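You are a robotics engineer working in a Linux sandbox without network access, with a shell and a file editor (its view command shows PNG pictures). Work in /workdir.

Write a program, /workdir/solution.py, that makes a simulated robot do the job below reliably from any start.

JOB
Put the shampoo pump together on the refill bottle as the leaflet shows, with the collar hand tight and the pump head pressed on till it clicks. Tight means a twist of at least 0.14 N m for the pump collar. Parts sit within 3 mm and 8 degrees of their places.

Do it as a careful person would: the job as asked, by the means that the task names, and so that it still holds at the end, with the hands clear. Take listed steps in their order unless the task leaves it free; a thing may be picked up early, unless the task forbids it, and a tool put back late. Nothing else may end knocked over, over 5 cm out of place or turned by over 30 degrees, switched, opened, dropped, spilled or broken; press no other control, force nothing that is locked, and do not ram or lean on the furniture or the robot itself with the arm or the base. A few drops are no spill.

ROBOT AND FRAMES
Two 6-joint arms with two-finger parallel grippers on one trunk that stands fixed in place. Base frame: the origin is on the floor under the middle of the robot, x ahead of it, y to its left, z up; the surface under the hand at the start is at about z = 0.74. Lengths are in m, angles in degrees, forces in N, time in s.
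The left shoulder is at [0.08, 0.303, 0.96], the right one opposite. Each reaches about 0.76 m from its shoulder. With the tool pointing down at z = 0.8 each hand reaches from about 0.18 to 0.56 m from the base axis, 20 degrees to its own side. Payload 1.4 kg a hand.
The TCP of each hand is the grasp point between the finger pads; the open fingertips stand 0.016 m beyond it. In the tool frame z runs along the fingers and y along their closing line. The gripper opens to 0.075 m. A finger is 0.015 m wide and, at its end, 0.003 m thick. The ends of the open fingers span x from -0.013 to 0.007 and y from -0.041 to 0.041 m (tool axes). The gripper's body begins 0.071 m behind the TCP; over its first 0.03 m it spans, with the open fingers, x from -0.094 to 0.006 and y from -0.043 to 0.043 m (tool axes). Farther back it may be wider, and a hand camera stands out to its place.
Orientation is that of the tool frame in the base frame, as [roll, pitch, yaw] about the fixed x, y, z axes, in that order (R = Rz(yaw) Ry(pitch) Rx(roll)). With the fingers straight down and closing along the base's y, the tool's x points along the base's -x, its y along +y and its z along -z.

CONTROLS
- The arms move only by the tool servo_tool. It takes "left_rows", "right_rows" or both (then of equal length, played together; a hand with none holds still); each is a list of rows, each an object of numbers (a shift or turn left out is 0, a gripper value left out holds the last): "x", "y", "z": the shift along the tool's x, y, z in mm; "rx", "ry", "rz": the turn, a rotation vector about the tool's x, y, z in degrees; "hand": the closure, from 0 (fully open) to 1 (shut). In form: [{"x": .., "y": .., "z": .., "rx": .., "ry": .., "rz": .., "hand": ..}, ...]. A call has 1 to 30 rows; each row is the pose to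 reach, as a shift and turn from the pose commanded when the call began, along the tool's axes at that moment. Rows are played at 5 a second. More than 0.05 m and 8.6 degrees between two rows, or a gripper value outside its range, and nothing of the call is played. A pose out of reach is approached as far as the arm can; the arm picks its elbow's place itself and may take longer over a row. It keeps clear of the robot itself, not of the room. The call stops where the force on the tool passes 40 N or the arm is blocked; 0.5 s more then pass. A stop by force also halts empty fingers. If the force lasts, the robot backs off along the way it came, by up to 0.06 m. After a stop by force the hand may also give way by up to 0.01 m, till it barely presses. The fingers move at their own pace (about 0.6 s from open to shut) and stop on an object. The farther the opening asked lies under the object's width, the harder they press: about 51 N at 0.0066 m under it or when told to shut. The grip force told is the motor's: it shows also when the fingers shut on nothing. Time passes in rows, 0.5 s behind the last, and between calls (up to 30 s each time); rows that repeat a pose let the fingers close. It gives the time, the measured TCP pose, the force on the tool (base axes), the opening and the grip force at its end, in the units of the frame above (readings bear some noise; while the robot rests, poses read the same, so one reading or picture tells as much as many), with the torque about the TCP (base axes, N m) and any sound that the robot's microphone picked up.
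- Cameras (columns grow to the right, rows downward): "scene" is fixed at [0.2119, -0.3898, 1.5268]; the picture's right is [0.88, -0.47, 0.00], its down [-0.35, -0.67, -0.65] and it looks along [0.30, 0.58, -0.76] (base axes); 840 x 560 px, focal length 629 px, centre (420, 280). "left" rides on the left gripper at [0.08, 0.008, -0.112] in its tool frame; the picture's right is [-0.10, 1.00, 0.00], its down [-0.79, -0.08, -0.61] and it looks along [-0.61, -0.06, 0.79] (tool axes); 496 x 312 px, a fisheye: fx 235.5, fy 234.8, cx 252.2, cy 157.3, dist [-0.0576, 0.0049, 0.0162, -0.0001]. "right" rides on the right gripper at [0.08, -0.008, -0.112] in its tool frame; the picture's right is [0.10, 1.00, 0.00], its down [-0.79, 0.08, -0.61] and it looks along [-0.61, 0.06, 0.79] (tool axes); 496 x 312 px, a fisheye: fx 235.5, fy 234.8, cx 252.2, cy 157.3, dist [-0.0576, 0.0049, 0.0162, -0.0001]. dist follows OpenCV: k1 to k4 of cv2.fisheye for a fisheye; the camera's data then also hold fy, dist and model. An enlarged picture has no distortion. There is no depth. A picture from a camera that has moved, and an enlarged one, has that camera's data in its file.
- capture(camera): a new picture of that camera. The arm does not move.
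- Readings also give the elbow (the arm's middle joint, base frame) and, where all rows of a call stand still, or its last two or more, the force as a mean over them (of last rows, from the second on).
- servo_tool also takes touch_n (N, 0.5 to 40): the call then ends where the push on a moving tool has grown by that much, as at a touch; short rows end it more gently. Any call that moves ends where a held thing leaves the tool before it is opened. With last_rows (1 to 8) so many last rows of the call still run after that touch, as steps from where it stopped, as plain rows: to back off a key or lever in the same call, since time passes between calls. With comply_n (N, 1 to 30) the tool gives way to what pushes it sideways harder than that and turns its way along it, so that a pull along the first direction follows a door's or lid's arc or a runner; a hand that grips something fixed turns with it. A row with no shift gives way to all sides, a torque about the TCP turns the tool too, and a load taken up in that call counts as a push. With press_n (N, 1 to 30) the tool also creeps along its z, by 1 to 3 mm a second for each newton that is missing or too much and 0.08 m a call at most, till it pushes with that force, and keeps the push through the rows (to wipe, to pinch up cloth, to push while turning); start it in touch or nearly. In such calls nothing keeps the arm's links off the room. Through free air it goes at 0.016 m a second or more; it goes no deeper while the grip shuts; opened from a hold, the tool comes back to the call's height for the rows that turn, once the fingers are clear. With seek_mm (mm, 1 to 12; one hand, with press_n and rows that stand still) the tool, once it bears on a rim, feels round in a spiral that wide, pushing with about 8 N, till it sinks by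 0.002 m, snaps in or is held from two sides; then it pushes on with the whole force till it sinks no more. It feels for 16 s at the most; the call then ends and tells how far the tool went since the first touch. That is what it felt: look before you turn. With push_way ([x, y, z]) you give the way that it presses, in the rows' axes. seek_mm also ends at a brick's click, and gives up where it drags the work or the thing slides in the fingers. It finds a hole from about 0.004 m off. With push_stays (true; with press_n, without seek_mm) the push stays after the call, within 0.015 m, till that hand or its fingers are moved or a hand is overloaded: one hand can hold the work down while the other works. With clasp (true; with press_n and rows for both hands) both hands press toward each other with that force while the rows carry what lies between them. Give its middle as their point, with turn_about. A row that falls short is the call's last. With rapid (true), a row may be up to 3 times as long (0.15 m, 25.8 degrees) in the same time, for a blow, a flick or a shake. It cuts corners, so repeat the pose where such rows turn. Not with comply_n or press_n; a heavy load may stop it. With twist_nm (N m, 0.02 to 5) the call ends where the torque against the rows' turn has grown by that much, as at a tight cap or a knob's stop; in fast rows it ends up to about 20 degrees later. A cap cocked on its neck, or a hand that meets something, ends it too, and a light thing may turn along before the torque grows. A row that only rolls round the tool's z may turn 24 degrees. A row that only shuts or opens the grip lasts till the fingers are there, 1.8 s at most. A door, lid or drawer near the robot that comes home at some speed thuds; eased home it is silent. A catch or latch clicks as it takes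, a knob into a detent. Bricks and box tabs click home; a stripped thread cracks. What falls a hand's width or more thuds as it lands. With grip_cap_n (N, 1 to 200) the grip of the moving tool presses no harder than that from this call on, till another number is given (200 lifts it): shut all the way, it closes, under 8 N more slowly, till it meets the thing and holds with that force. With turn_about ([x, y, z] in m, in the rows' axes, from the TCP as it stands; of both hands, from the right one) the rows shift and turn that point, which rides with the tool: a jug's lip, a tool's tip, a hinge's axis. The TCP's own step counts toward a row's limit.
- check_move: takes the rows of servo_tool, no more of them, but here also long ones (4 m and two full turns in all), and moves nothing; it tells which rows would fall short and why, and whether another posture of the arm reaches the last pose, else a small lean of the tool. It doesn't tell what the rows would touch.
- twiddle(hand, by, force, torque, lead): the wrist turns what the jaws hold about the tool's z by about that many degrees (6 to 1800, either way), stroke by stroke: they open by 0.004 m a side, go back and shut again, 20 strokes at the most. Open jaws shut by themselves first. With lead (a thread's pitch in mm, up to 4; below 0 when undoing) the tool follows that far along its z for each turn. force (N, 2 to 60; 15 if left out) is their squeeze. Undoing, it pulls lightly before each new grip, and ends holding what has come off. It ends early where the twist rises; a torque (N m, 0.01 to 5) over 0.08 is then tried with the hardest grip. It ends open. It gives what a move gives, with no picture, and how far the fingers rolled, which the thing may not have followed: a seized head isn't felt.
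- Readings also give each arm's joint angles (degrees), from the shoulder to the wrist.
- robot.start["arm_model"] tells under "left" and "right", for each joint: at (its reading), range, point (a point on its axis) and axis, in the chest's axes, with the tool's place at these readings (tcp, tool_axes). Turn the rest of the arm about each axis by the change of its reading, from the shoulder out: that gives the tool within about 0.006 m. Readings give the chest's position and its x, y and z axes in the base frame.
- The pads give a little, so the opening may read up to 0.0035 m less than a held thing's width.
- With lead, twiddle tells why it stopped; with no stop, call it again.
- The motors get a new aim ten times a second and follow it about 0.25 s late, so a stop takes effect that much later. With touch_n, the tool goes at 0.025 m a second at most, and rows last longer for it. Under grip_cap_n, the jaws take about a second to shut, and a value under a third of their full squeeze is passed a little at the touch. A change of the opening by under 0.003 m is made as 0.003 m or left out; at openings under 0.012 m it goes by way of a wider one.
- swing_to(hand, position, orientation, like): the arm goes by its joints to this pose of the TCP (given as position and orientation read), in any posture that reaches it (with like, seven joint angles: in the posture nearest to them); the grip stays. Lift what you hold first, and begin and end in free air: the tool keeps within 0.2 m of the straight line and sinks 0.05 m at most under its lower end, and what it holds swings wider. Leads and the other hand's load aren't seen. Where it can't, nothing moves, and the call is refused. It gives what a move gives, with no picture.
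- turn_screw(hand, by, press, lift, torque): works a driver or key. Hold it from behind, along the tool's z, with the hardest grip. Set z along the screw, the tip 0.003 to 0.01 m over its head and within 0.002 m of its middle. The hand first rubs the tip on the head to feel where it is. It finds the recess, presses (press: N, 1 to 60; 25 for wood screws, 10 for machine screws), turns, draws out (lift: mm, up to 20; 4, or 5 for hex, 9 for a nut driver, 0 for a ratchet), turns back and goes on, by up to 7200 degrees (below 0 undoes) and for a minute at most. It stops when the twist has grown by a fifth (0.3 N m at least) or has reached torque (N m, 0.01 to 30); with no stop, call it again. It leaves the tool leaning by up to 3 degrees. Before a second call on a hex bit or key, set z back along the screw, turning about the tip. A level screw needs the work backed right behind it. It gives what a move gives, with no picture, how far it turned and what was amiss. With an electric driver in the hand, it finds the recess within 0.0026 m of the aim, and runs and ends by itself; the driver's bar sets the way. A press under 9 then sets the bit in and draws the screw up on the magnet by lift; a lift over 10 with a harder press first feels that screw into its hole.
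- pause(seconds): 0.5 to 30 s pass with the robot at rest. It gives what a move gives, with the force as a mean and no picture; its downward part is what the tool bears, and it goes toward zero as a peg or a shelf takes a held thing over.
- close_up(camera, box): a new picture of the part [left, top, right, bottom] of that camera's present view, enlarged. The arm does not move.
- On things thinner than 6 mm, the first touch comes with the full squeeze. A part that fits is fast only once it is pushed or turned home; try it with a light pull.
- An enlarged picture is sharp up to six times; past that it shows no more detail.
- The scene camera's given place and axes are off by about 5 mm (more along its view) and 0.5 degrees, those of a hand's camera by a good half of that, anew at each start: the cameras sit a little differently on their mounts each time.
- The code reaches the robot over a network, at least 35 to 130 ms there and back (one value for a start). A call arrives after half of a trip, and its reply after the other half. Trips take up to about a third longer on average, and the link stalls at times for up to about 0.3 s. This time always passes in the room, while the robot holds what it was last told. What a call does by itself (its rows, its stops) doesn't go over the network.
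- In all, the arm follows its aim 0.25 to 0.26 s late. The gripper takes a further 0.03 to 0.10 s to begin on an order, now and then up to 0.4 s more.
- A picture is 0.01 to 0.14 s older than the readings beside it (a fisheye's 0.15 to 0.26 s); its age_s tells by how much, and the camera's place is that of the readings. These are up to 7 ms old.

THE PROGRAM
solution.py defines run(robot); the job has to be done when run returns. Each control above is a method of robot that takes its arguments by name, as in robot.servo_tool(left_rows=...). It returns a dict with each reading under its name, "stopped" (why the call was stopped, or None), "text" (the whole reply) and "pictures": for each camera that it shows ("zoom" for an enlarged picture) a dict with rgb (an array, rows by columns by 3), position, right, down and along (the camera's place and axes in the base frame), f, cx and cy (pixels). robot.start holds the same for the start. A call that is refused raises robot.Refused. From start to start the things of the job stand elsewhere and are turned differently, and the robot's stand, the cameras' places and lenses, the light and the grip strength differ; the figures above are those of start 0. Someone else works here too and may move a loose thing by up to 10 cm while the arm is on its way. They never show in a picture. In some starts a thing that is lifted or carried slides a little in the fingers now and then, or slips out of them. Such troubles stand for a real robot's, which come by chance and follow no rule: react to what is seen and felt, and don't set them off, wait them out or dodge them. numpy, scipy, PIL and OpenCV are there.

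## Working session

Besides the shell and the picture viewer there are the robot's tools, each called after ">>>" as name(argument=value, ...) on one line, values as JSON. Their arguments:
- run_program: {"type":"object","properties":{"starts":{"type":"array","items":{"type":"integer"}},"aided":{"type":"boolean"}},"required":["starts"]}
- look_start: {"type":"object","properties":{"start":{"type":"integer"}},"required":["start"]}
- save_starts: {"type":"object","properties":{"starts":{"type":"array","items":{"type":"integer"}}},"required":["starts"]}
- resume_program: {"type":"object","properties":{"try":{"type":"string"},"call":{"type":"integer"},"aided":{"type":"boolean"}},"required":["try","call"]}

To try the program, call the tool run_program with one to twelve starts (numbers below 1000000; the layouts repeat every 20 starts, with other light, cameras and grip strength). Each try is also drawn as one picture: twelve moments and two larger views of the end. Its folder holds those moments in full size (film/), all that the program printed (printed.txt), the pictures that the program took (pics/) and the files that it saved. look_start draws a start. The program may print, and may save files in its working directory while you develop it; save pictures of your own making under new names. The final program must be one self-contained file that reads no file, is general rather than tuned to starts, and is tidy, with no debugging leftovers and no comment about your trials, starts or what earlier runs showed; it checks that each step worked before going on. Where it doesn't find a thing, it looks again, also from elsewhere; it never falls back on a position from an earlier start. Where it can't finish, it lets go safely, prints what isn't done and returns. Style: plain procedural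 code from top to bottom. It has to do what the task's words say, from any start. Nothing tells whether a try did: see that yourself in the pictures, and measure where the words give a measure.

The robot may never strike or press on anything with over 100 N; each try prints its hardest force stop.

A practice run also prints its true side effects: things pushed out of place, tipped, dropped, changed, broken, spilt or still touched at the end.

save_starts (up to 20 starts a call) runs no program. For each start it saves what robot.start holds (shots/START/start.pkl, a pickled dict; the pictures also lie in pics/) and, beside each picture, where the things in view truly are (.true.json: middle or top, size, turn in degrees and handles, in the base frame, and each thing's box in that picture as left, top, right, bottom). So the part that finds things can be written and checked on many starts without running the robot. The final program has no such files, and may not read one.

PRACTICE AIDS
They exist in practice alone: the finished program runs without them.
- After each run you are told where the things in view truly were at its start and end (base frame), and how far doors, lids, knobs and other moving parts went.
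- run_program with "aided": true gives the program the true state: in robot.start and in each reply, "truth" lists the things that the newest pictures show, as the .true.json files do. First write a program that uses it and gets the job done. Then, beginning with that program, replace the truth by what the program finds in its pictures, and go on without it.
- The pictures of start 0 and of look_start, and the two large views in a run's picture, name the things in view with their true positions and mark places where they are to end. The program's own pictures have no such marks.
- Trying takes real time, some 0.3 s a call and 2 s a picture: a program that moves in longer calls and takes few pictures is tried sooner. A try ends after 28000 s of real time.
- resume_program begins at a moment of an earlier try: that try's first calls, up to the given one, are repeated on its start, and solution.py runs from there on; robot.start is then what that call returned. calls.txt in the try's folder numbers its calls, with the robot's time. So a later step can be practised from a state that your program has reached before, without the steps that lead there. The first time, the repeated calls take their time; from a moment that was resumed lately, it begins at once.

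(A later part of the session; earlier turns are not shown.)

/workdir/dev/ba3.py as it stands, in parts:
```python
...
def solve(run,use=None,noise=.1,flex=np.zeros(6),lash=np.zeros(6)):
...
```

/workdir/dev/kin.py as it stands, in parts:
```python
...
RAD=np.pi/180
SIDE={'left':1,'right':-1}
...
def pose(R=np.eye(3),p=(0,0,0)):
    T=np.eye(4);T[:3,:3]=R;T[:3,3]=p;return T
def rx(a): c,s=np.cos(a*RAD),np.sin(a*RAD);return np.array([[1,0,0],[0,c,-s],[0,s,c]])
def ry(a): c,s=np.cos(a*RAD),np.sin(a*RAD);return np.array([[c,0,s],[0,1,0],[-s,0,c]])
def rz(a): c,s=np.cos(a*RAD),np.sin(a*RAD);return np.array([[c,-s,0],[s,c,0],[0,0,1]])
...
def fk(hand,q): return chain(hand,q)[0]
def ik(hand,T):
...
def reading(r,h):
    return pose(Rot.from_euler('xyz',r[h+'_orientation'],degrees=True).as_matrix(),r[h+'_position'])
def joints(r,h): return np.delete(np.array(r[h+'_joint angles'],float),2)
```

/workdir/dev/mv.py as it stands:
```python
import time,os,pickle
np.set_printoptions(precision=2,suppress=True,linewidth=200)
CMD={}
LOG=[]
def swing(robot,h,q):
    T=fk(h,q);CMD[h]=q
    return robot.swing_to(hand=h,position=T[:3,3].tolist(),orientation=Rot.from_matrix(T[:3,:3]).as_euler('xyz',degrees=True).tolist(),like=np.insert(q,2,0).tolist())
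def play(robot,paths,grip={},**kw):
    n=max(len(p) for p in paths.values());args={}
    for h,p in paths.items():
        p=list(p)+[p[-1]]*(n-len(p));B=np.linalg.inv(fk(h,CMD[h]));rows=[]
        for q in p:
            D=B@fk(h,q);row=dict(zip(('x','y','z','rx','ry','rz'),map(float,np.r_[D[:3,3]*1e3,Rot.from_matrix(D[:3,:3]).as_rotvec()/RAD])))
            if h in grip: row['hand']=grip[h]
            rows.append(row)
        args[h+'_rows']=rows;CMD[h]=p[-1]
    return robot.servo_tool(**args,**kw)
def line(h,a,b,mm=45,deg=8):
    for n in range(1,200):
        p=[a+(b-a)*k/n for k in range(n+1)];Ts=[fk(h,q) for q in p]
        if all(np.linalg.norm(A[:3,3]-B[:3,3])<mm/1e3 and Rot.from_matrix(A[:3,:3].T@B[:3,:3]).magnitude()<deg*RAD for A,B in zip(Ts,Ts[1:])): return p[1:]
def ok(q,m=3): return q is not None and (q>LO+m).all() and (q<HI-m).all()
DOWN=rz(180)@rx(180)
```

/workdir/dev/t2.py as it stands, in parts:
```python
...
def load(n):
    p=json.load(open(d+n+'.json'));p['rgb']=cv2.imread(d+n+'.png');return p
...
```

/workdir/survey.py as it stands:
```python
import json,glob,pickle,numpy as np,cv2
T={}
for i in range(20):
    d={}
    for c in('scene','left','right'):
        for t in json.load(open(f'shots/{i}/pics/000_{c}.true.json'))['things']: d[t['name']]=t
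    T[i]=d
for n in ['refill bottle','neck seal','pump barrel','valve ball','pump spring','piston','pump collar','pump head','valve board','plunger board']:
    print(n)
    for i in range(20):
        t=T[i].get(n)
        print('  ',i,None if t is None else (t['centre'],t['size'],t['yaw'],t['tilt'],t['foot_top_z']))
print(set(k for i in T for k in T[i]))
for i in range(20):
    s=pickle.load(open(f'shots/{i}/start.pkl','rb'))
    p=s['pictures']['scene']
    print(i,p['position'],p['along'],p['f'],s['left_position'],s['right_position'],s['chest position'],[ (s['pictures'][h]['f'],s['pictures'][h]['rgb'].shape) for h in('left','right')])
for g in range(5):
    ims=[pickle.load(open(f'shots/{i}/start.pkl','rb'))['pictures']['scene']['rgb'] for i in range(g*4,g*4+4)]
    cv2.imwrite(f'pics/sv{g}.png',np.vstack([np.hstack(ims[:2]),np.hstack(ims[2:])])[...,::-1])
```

```bash
cd /workdir/dev; cat > t3.py <<'E'
from ba import *
R=pickle.load(open('r3.pkl','rb'))
rows=[]
for k,(x,views,Q,TQ) in enumerate(R):
    st,out=pickle.load(open(f'../runs/004_start{k}/data.pkl','rb'))
    y=x[24:].reshape(-1,6)
    for i,(h,r,p) in enumerate(views):
        if i<2: continue
        c=out[i//2]['cmd'][h];prev=out[i//2-1]['cmd'][h]
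        rows.append(np.r_[(i//2)%4,y[i],Q[i]-c,np.sign(c-prev),TQ[i],joints(r,h)-Q[i],k*2+i%2])
A=np.array(rows)
for j in range(6):
    y=A[:,1+j];print('J',j+1,'hist',np.histogram(y,np.arange(-.3,.31,.05))[0],'joint-vs-pose noise',A[:,25+j].std().round(3))
    for m in range(4):
        s=A[:,0]==m;X=np.c_[np.ones(s.sum()),A[s,7+j],A[s,13+j],A[s,19+j]];c=np.linalg.lstsq(X,y[s],rcond=None)[0]
        print('   mode',m,'const,dq,dir,tq',np.round(c,3).tolist(),y[s].std().round(3),(y[s]-X@c).std().round(3))
E
python3 t3.py
```

```text
J 1 hist [ 3  9 10  9 28 21 24 33 17 10  3  1] joint-vs-pose noise 0.04
   mode 0 const,dq,dir,tq [-0.014, 0.053, -0.1, 0.0] 0.135 0.079
   mode 1 const,dq,dir,tq [0.018, -0.093, -0.014, 0.0] 0.092 0.091
   mode 2 const,dq,dir,tq [0.021, -0.145, 0.017, 0.0] 0.096 0.092
   mode 3 const,dq,dir,tq [-0.014, -0.188, 0.007, 0.0] 0.131 0.128
J 2 hist [ 1  5  4 12 25 31 32 27 18  5  2  3] joint-vs-pose noise 0.043
   mode 0 const,dq,dir,tq [-0.194, 0.086, 0.065, 0.033] 0.12 0.087
   mode 1 const,dq,dir,tq [-0.171, -0.057, 0.004, 0.033] 0.103 0.083
   mode 2 const,dq,dir,tq [-0.091, 0.072, -0.021, 0.019] 0.082 0.074
   mode 3 const,dq,dir,tq [-0.139, -0.027, -0.009, 0.026] 0.119 0.108
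J 3 hist [ 2  6  2 23 17 35 33 24 14  6  4  1] joint-vs-pose noise 0.061
   mode 0 const,dq,dir,tq [-0.779, 0.013, 0.021, 0.165] 0.112 0.101
   mode 1 const,dq,dir,tq [-0.868, -0.015, -0.009, 0.187] 0.105 0.097
   mode 2 const,dq,dir,tq [-0.514, 0.143, -0.018, 0.101] 0.093 0.084
   mode 3 const,dq,dir,tq [-0.437, -0.006, 0.009, 0.096] 0.117 0.114
J 4 hist [ 1  4  3 10 27 33 29 27 17  7  6  0] joint-vs-pose noise 0.059
   mode 0 const,dq,dir,tq [-0.051, -0.069, -0.042, 0.165] 0.096 0.072
   mode 1 const,dq,dir,tq [-0.057, -0.13, 0.022, 0.189] 0.102 0.088
   mode 2 const,dq,dir,tq [-0.115, 0.109, 0.034, 0.317] 0.099 0.074
   mode 3 const,dq,dir,tq [-0.106, 0.075, 0.026, 0.223] 0.134 0.12
J 5 hist [ 2  2 13 16 20 24 29 27 18  6  6  2] joint-vs-pose noise 0.052
   mode 0 const,dq,dir,tq [-0.013, -0.054, -0.066, 0.499] 0.115 0.092
   mode 1 const,dq,dir,tq [-0.021, -0.334, -0.016, 0.497] 0.107 0.089
   mode 2 const,dq,dir,tq [-0.032, -0.26, -0.011, 0.677] 0.123 0.1
   mode 3 const,dq,dir,tq [-0.041, 0.044, -0.013, 0.512] 0.135 0.112
J 6 hist [ 0  0  5 13 26 40 36 33  8  6  1  0] joint-vs-pose noise 0.051
   mode 0 const,dq,dir,tq [0.012, -0.103, -0.064, -0.179] 0.076 0.069
   mode 1 const,dq,dir,tq [0.001, 0.036, 0.001, -3.287] 0.07 0.068
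   mode 2 const,dq,dir,tq [-0.015, -0.088, 0.005, -2.682] 0.086 0.084
   mode 3 const,dq,dir,tq [-0.008, 0.127, 0.004, -2.787] 0.085 0.081
```

```bash
cd /workdir/dev; cat > t4.py <<'E'
from ba3 import *
flex=np.array([0,.04,.15,.25,.55,0])
qs={h:[ik(h,pose(rz(a*SIDE[h])@ry(-t)@rz(180)@rx(180),[x,y*SIDE[h],z])) for a,t,x,y,z in[(-30,20,.38,0,.88),(0,20,.55,.25,.76),(-40,70,.38,0,.88)]] for h in SIDE}
for k in range(4):
    run=f'004_start{k}';x,*_=solve(run,flex=flex)
    print(x[:6],x[12:18],x[24:].std())
    for n in(5,7,10):
        o=[]
        for a in(0,n):
            y,s,*_=solve(run,list(range(2*a,2*(a+n))),flex=flex)
            o.append([max(np.linalg.norm((fk(h,q+x[i:i+6])-fk(h,q+y[i:i+6]))[:3,3])*1e3 for q in qs[h]) for h,i in(('left',0),('right',12))]+[np.abs((x-np.r_[y[:24],x[24:]])[[6,7,8,18,19,20]]).max()])
        print('  ',n,np.array(o).ravel(),s[6:12])
E
python3 t4.py
```

```text
[-2.08  0.12  0.08  1.19  1.42 -0.53] [ 1.89  0.13 -0.56 -4.1  -1.45 -2.18] 0.08146274843592716
   5 [3.36 4.13 1.19 2.87 3.08 3.81] [0.88 1.05 1.37 0.1  0.16 0.18]
   7 [2.49 1.59 1.07 2.14 1.52 1.91] [0.52 0.6  0.68 0.06 0.13 0.16]
   10 [0.95 2.03 1.02 3.46 2.56 1.5 ] [0.51 0.3  0.41 0.07 0.13 0.16]
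[ 0.63  0.04 -0.28 -2.24 -0.81  2.37] [ 0.03  0.16 -0.4  -0.22  2.82  0.57] 0.07093196210469888
   5 [4.14 2.27 2.86 0.56 2.44 1.51] [0.62 0.9  0.95 0.09 0.14 0.16]
   7 [2.17 1.34 2.02 0.57 1.62 0.78] [0.58 0.81 0.74 0.07 0.13 0.16]
   10 [1.37 1.24 1.37 2.93 1.64 1.01] [0.51 0.45 0.48 0.07 0.13 0.16]
[ 1.77  0.08 -0.49 -3.    0.52 -2.34] [-0.85  0.32 -0.16  0.46  2.77  1.23] 0.08192757885283884
   5 [2.24 1.77 1.59 1.31 3.2  2.34] [0.77 0.99 0.78 0.08 0.14 0.16]
   7 [2.53 2.1  1.33 0.68 3.02 2.14] [0.56 0.73 0.59 0.07 0.13 0.16]
   10 [1.78 2.57 1.04 0.75 1.74 1.17] [0.47 0.32 0.37 0.05 0.13 0.16]
[ 0.59  0.14 -0.85 -3.2  -1.92 -1.13] [-1.44  0.31 -0.59 -1.18 -1.08  1.  ] 0.0885004081366777
   5 [3.81 4.5  1.53 2.1  3.47 0.91] [0.65 0.76 0.67 0.09 0.15 0.17]
   7 [1.79 1.84 1.22 2.03 3.1  1.49] [0.62 0.51 0.54 0.09 0.14 0.17]
   10 [1.35 0.35 0.55 1.53 0.57 0.53] [0.5  0.33 0.36 0.06 0.13 0.16]
```

```bash
cd /workdir
cat > dev/e3.py <<'E'
import json
OFF={0:([-2.08,.12,.08,1.19,1.42,-.53],[1.89,.13,-.56,-4.1,-1.45,-2.18]),1:([.63,.04,-.28,-2.24,-.81,2.37],[.03,.16,-.4,-.22,2.82,.57]),2:([1.77,.08,-.49,-3.,.52,-2.34],[-.85,.32,-.16,.46,2.77,1.23]),3:([.59,.14,-.85,-3.2,-1.92,-1.13],[-1.44,.31,-.59,-1.18,-1.08,1.])}
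def campose(p):
    R=np.c_[p['right'],p['down'],p['along']];u,_,v=np.linalg.svd(R);return pose(u@v,p['position'])
def fish(v):
    t=np.arctan2(np.hypot(v[:,0],v[:,1]),v[:,2]);r=t*(1-.0576*t**2+.0049*t**4+.0162*t**6)
    return v[:,:2]/np.hypot(v[:,0],v[:,1])[:,None]*r[:,None]*235.2+[252.2,157.3]
def run(robot):
    n=int(os.getcwd().split('start')[-1]);off={h:np.array(o)+[0,.25,.75,.1,0,0] for h,o in zip(SIDE,OFF[n])}
    MT={h:np.linalg.inv(reading(robot.start,h))@campose(robot.start['pictures'][h]) for h in SIDE}
    out=[];rng=np.random.default_rng(n)
    truth={t['name']:t for t in robot.start['truth']}
    def zoom(h,r,c,rad,tag):
        C=fk(h,ik(h,reading(r,h))+off[h])@MT[h];v=(np.linalg.inv(C)@np.r_[c,1])[:3];uv=fish(v[None])[0];w=max(41,235*rad/np.linalg.norm(v))
        b=[int(np.clip(uv[0]-w,0,490)),int(np.clip(uv[1]-w,0,306)),int(np.clip(uv[0]+w,5,496)),int(np.clip(uv[1]+w,5,312))]
        z=robot.close_up(camera=h,box=b);out.append((tag,h,{k:v for k,v in r.items() if k!='pictures'},z['pictures']['zoom']))
        for t in z.get('truth',[]): truth[t['name']]=t
    def go(qs,grip={}):
        r=play(robot,{h:line(h,CMD[h],q)[:28]+[q,q] for h,q in qs.items()},grip)
        if r['stopped']: print('stopped',r['stopped'])
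        return r
    home={h:ik(h,pose(DOWN,[0.33,0.33*SIDE[h],1.02])) for h in SIDE}
    for h in SIDE: r=swing(robot,h,home[h])
    r=go(home)
    for h in SIDE:
        z=robot.capture(camera=h);out.append(('fish',h,{k:v for k,v in r.items() if k!='pictures'},z['pictures'][h]))
        for t in z.get('truth',[]): truth[t['name']]=t
        T=fk(h,home[h]+off[h])
        for y in(-.0375,.0375): zoom(h,r,(T@[0,y,.005,1])[:3],.02,'tip')
        zoom(h,r,T[:3,3],.055,'tips')
    def view(h,c,dist,az,el,zmin):
        best=None
        for _ in range(3000):
            a=(az+rng.normal()*10)*RAD;e=(el+rng.normal()*5)*RAD;d=np.array([np.cos(a)*np.cos(e),np.sin(a)*np.cos(e),-np.sin(e)])
            x=np.cross([0,0,1],d);x/=np.linalg.norm(x);R=np.c_[x,np.cross(d,x),d]@rz(rng.normal()*25)@rx(-rng.uniform(5,22))
            T=pose(R,c-d*dist)@np.linalg.inv(MT[h]);q=ik(h,T)
            if ok(q,6):
                P=T@np.array([[0,.04,.016,1],[0,-.04,.016,1],[.08,0,-.095,1],[.1,0,-.112,1],[-.094,.04,-.071,1],[-.094,-.04,-.071,1]]).T
                if P[2].min()>zmin and P[0].max()<.66 and np.hypot(*(P[:2]-np.array(truth['refill bottle']['centre'])[:2,None]))[P[2]<.885].min(initial=1)>.065: return q-off[h]
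    if n<2:
        a,b=('left','right') if n==0 else('right','left');s=SIDE[a]
        qa=ik(a,pose(rz(-s*30)@DOWN,[.4,s*.12,.93]))
        qb=ik(b,pose(rz(s*70)@ry(-50)@DOWN,[.36,-s*.08,.97]))
        r=go({a:qa-off[a],b:qb-off[b]})
        for k,yaw in enumerate((-30,-75,-120,15)):
            qa=ik(a,pose(rz(s*yaw)@DOWN,[.4,s*.12,.93]));r=go({a:qa-off[a]},{a:.5 if k==3 else 0})
            zoom(b,r,np.array([.41,s*.12,.98]),.11,'grip');zoom(b,r,np.array([.4,s*.12,.93]),.05,'grip')
        r=go(home,{a:0})
    for ln,rn in(('neck seal','piston'),('pump barrel','pump collar'),('pump spring','pump head'),('valve ball','refill bottle')):
        for az,el in((-35,30),(25,42),(0,72)):
            qs={}
            for h,nm in(('left',ln),('right',rn)):
                if nm not in truth: continue
                c=np.array(truth[nm]['centre'])+[0,0,.02*(nm=='refill bottle')];az0=np.degrees(np.arctan2(c[1]-.3*SIDE[h],c[0]))
                for dist in(.17,.2,.24,.28):
                    q=view(h,c,dist,az0+az*SIDE[h],el,.835 if h=='left' else .812)
                    if q is not None: qs[h]=q;break
            if len(qs)==2 and np.linalg.norm((fk('left',qs['left'])-fk('right',qs['right']))[:3,3])<.19: qs['left']=home['left']
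            up=lambda h,q:next((u for u in(ik(h,pose(p=[-k*.03,0,.08])@fk(h,q)) for k in range(4)) if ok(u,1)),q)
            go({h:up(h,CMD[h]) for h in qs});go({h:up(h,q) for h,q in qs.items()});r=go(qs)
            for h,nm in(('left',ln),('right',rn)):
                if h in qs and qs[h] is not home[h]:
                    t=truth[nm];c=np.array(t['centre']);zoom(h,r,c,max(t['size'])*.62+.004,nm)
                    if nm=='refill bottle': zoom(h,r,c+[0,0,.05],.035,nm)
                    if nm=='pump barrel':
                        for _ in(0,): zoom(h,r,c,.04,nm)
    pickle.dump((truth,out),open('data.pkl','wb'))
E
cat dev/kin.py dev/mv.py dev/e3.py > solution.py
```

```text
(no output)
```

>>> run_program(starts=[0,1,2,3], aided=true)

```text
start 0: the program ran to its end; ended at 114 s after 89 calls; force stops 0; side effects: none; picture: runs/005_start0/film.png
truly, at the start (base frame, m): refill bottle middle [0.518, 0.146, 0.801], turned -103.0 degrees; neck seal middle [0.496, 0.26, 0.753], turned 87.0 degrees; pump barrel middle [0.58, 0.337, 0.759], turned -163.0 degrees; pump spring middle [0.511, 0.335, 0.763], turned 21.0 degrees; piston middle [0.471, -0.007, 0.773], turned -134.0 degrees; pump collar middle [0.505, -0.138, 0.766], turned 87.0 degrees; pump head middle [0.441, -0.161, 0.752], turned -112.0 degrees; valve board middle [0.515, 0.32, 0.78], turned -90.0 degrees; plunger board middle [0.523, -0.073, 0.748], turned -103.0 degrees
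truly, at the end (base frame, m): refill bottle middle [0.518, 0.146, 0.801], turned -103.0 degrees; neck seal middle [0.496, 0.26, 0.753], turned 87.0 degrees; pump barrel middle [0.58, 0.337, 0.759], turned -163.0 degrees; valve ball middle [0.468, 0.438, 0.746], turned -165.0 degrees; pump spring middle [0.511, 0.335, 0.763], turned 21.0 degrees; piston middle [0.471, -0.007, 0.773], turned -134.0 degrees; pump collar middle [0.505, -0.138, 0.766], turned 87.0 degrees; pump head middle [0.441, -0.161, 0.752], turned -112.0 degrees; valve board middle [0.515, 0.32, 0.78], turned -90.0 degrees; plunger board middle [0.523, -0.073, 0.748], turned -103.0 degrees; shampoo pump leaflet middle [0.764, 0.02, 0.873], turned -96.0 degrees; pen pot middle [0.85, 0.63, 0.789], turned -70.0 degrees

start 1: the program ran to its end; ended at 127 s after 91 calls; force stops 0; side effects: none; picture: runs/005_start1/film.png
truly, at the start (base frame, m): refill bottle middle [0.527, -0.008, 0.801], turned -68.0 degrees; neck seal middle [0.577, 0.255, 0.75], turned 115.0 degrees; pump barrel middle [0.447, 0.221, 0.761], turned -29.0 degrees; valve ball middle [0.463, 0.32, 0.746], turned -110.0 degrees; pump spring middle [0.508, 0.236, 0.763], turned -7.0 degrees; piston middle [0.568, -0.323, 0.748], turned -176.0 degrees; pump collar middle [0.568, -0.221, 0.766], turned 81.0 degrees; pump head middle [0.528, -0.147, 0.76], turned -36.0 degrees; plunger board middle [0.525, -0.202, 0.748], turned -94.0 degrees
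truly, at the end (base frame, m): refill bottle middle [0.527, -0.008, 0.801], turned -68.0 degrees; neck seal middle [0.577, 0.255, 0.75], turned 115.0 degrees; pump barrel middle [0.447, 0.221, 0.761], turned -29.0 degrees; valve ball middle [0.463, 0.32, 0.746], turned -110.0 degrees; pump spring middle [0.508, 0.236, 0.763], turned -7.0 degrees; piston middle [0.568, -0.323, 0.748], turned -176.0 degrees; pump collar middle [0.568, -0.221, 0.766], turned 81.0 degrees; pump head middle [0.528, -0.147, 0.76], turned -36.0 degrees; valve board middle [0.513, 0.159, 0.78], turned -85.0 degrees; plunger board middle [0.525, -0.202, 0.748], turned -94.0 degrees; shampoo pump leaflet middle [0.784, 0.026, 0.873], turned -93.0 degrees; pen pot middle [0.85, 0.48, 0.789], turned -70.0 degrees

start 2: the program ran to its end; ended at 95 s after 75 calls; force stops 0; side effects: none; picture: runs/005_start2/film.png
truly, at the start (base frame, m): refill bottle middle [0.51, 0.134, 0.801], turned -100.0 degrees; neck seal middle [0.563, 0.378, 0.753], turned -23.0 degrees; pump barrel middle [0.474, 0.208, 0.751], turned 80.0 degrees; valve ball middle [0.429, 0.33, 0.746], turned -141.0 degrees; pump spring middle [0.515, 0.364, 0.763], turned -13.0 degrees; piston middle [0.437, -0.017, 0.773], turned -1.0 degrees; pump collar middle [0.594, -0.086, 0.764], turned -118.0 degrees; pump head middle [0.463, -0.119, 0.76], turned 115.0 degrees
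truly, at the end (base frame, m): refill bottle middle [0.51, 0.134, 0.801], turned -100.0 degrees; neck seal middle [0.563, 0.378, 0.753], turned -23.0 degrees; pump barrel middle [0.474, 0.208, 0.751], turned 80.0 degrees; valve ball middle [0.429, 0.33, 0.746], turned -141.0 degrees; pump spring middle [0.515, 0.364, 0.763], turned -13.0 degrees; piston middle [0.437, -0.017, 0.773], turned -1.0 degrees; pump collar middle [0.594, -0.086, 0.764], turned -118.0 degrees; pump head middle [0.463, -0.119, 0.76], turned 115.0 degrees; valve board middle [0.515, 0.32, 0.78], turned -90.0 degrees; plunger board middle [0.51, -0.07, 0.748], turned -89.0 degrees; shampoo pump leaflet middle [0.774, 0.233, 0.873], turned -83.0 degrees

start 3: the program ran to its end; ended at 98 s after 75 calls; force stops 0; side effects: none; picture: runs/005_start3/film.png
truly, at the start (base frame, m): refill bottle middle [0.508, 0.17, 0.801], turned -77.0 degrees; neck seal middle [0.443, 0.34, 0.753], turned -94.0 degrees; pump barrel middle [0.59, 0.421, 0.755], turned 64.0 degrees; valve ball middle [0.482, 0.495, 0.746], turned 47.0 degrees; pump spring middle [0.542, 0.472, 0.749], turned -1.0 degrees; piston middle [0.57, -0.026, 0.773], turned 110.0 degrees; pump collar middle [0.491, -0.059, 0.766], turned -10.0 degrees; pump head middle [0.459, 0.044, 0.76], turned -26.0 degrees; valve board middle [0.515, 0.37, 0.78], turned -90.0 degrees
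truly, at the end (base frame, m): refill bottle middle [0.508, 0.17, 0.801], turned -77.0 degrees; neck seal middle [0.443, 0.34, 0.753], turned -94.0 degrees; pump barrel middle [0.59, 0.421, 0.755], turned 64.0 degrees; valve ball middle [0.482, 0.495, 0.746], turned 47.0 degrees; pump spring middle [0.542, 0.472, 0.749], turned -1.0 degrees; piston middle [0.57, -0.026, 0.773], turned 110.0 degrees; pump collar middle [0.491, -0.059, 0.766], turned -10.0 degrees; pump head middle [0.459, 0.044, 0.76], turned -26.0 degrees; valve board middle [0.515, 0.37, 0.78], turned -90.0 degrees; plunger board middle [0.515, -0.005, 0.748], turned -90.0 degrees; shampoo pump leaflet middle [0.768, 0.118, 0.873], turned -84.0 degrees; pen pot middle [0.85, 0.68, 0.789], turned -70.0 degrees
```

```bash
cd /workdir/dev; cat > sheet.py <<'E'
import pickle,cv2,numpy as np,sys
def sheet(ims,name,cols=4,size=400):
    ims=[cv2.resize(i,(size,size),interpolation=cv2.INTER_AREA) for i in ims]
    while len(ims)%cols: ims.append(np.zeros_like(ims[0]))
    cv2.imwrite(name,np.vstack([np.hstack(ims[i:i+cols]) for i in range(0,len(ims),cols)])[...,::-1])
def data(tag):
    return [(k,)+o for k in range(4) for o in pickle.load(open(f'../runs/005_start{k}/data.pkl','rb'))[1] if o[0]==tag]
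if __name__=='__main__':
    for t in('grip','tip','tips','neck seal','pump barrel','valve ball','pump spring','piston','pump collar','pump head','refill bottle'):
        D=data(t);print(t,len(D));sheet([d[4]['rgb'] for d in D][:12 if t!='tip' else 8],f'../pics/s_{t.split()[-1]}.png')
E
python3 sheet.py
```

```text
grip 16
tip 16
tips 8
neck seal 12
pump barrel 24
valve ball 12
pump spring 12
piston 12
pump collar 12
pump head 12
refill bottle 18
```

View /workdir/pics/s_grip.png

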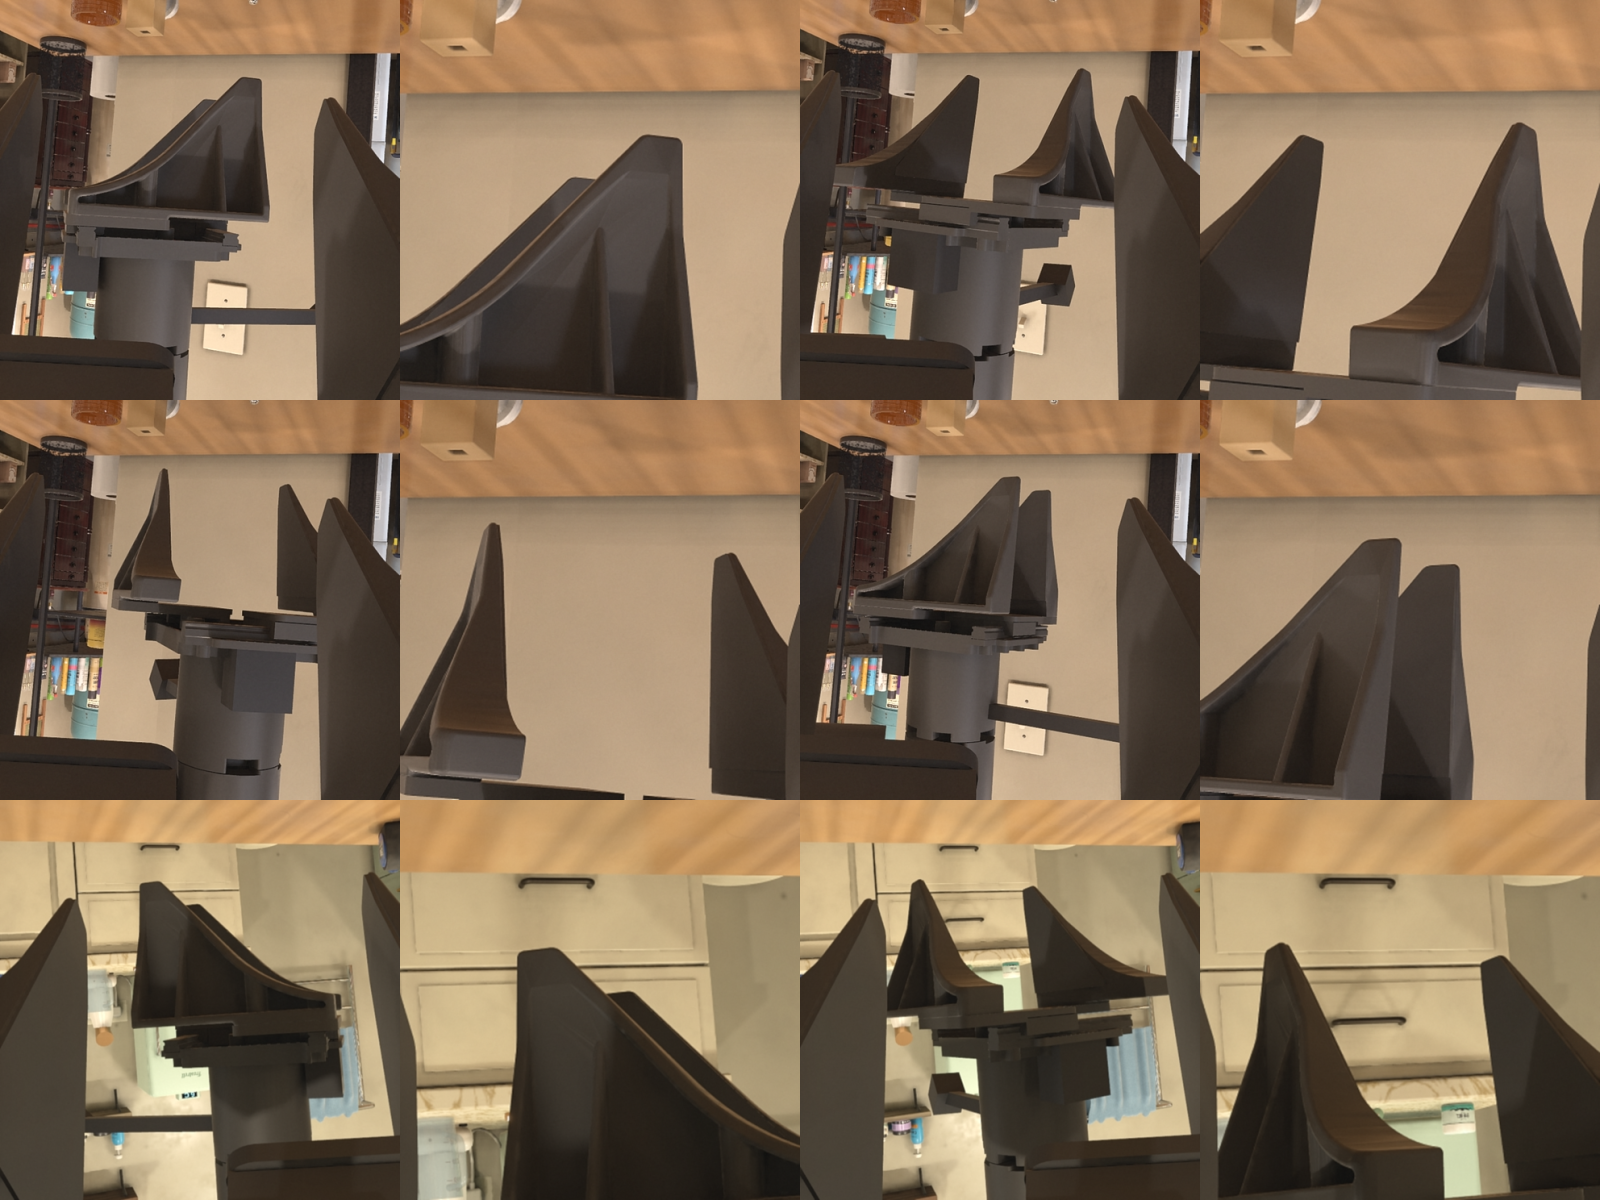

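View /workdir/pics/s_barrel.png

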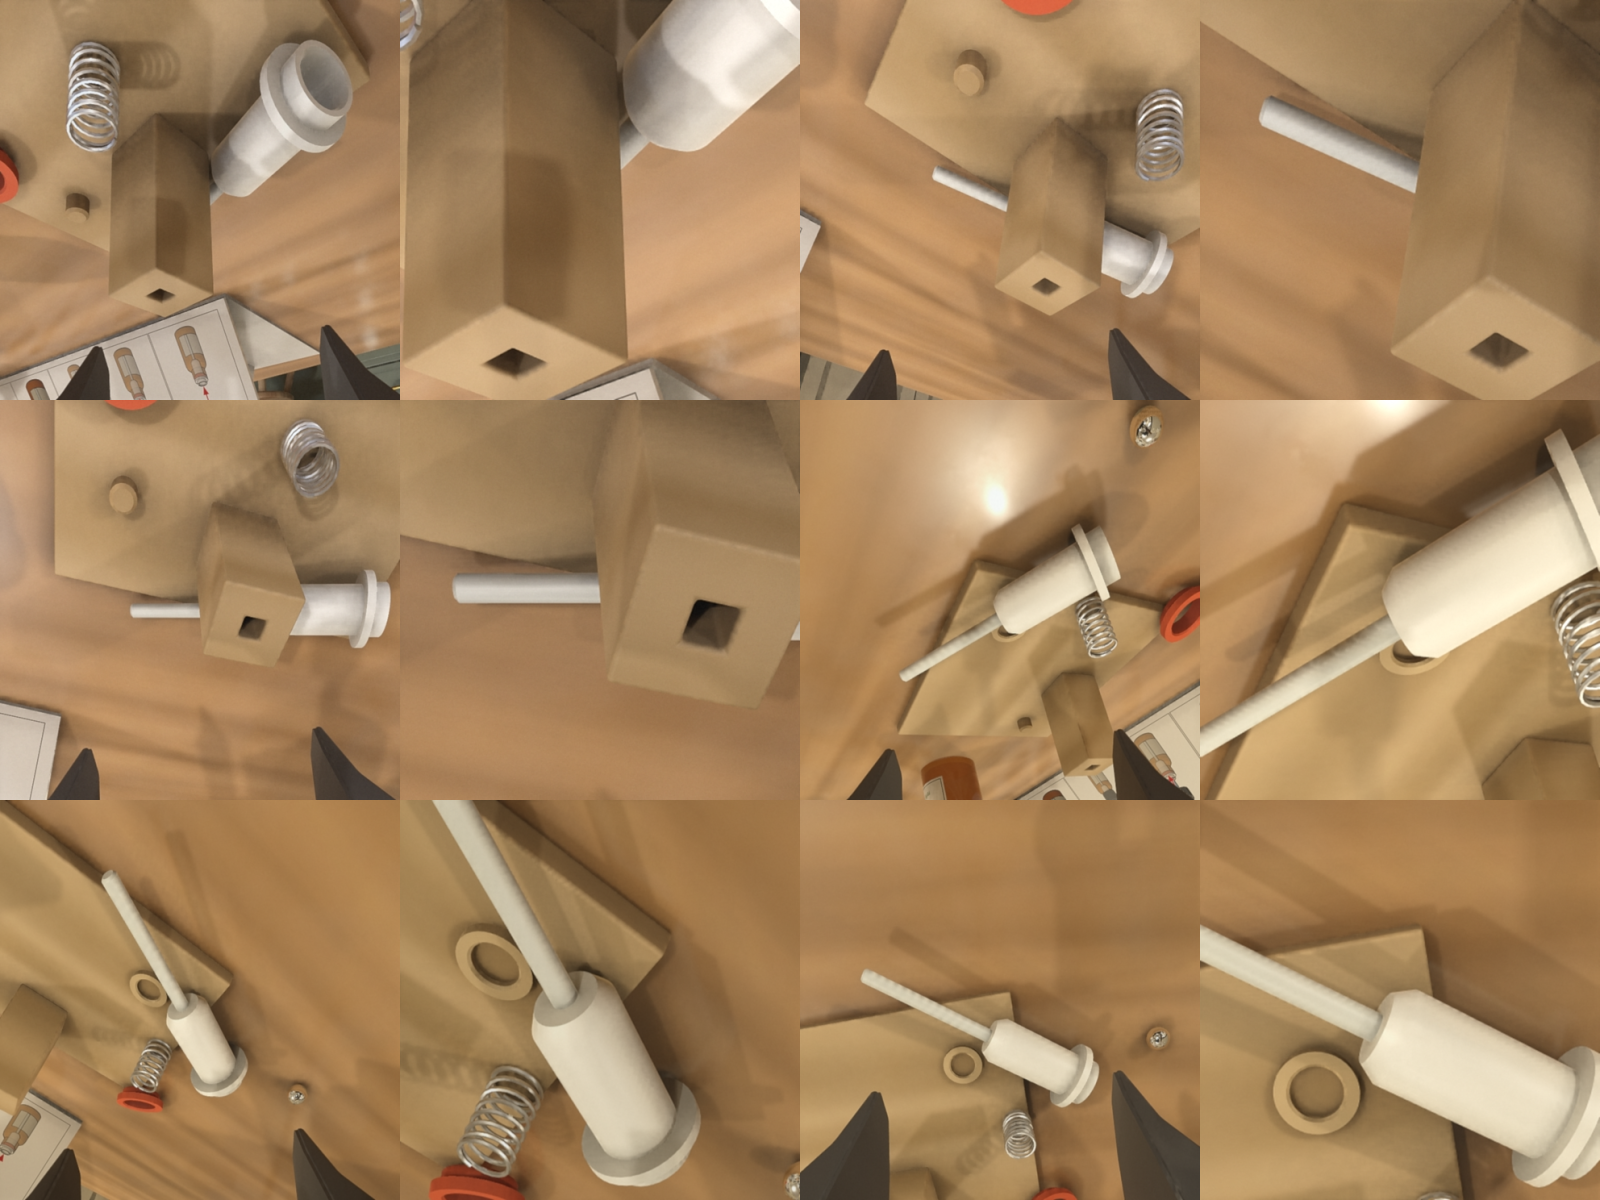

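View /workdir/pics/s_spring.png

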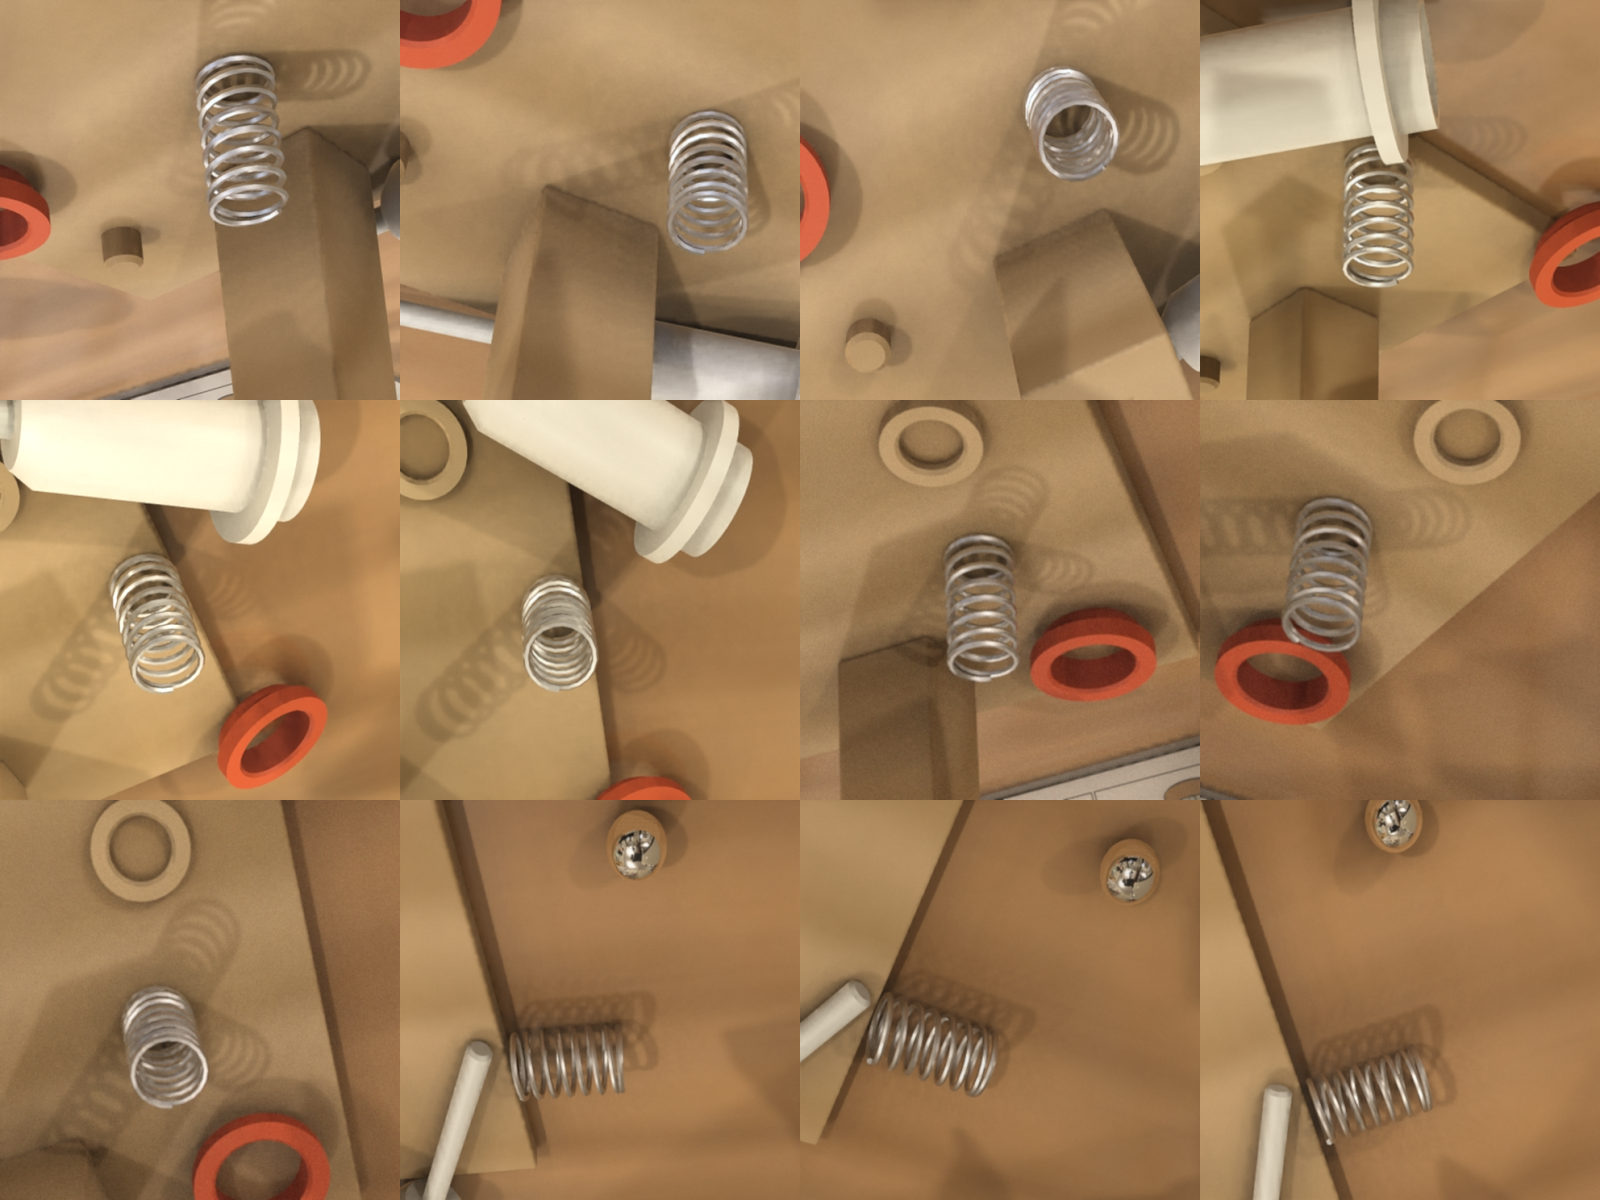

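```bash
cd /workdir/dev; python3 -c "
from sheet import *
def crop(i,f=.62):
    return i
L=[]
for t,idx in(('neck seal',(0,1,3,4,5)),('piston',(0,1,3,4,5)),('pump collar',(0,1,2,6,8)),('pump head',(0,3,4,6,10)),('refill bottle',(0,1,3,5,6))):
    D=data(t);L+=[D[i][4]['rgb'] for i in idx]
sheet(L,'../pics/v.png',5,340)"
```

```text
(no output)
```

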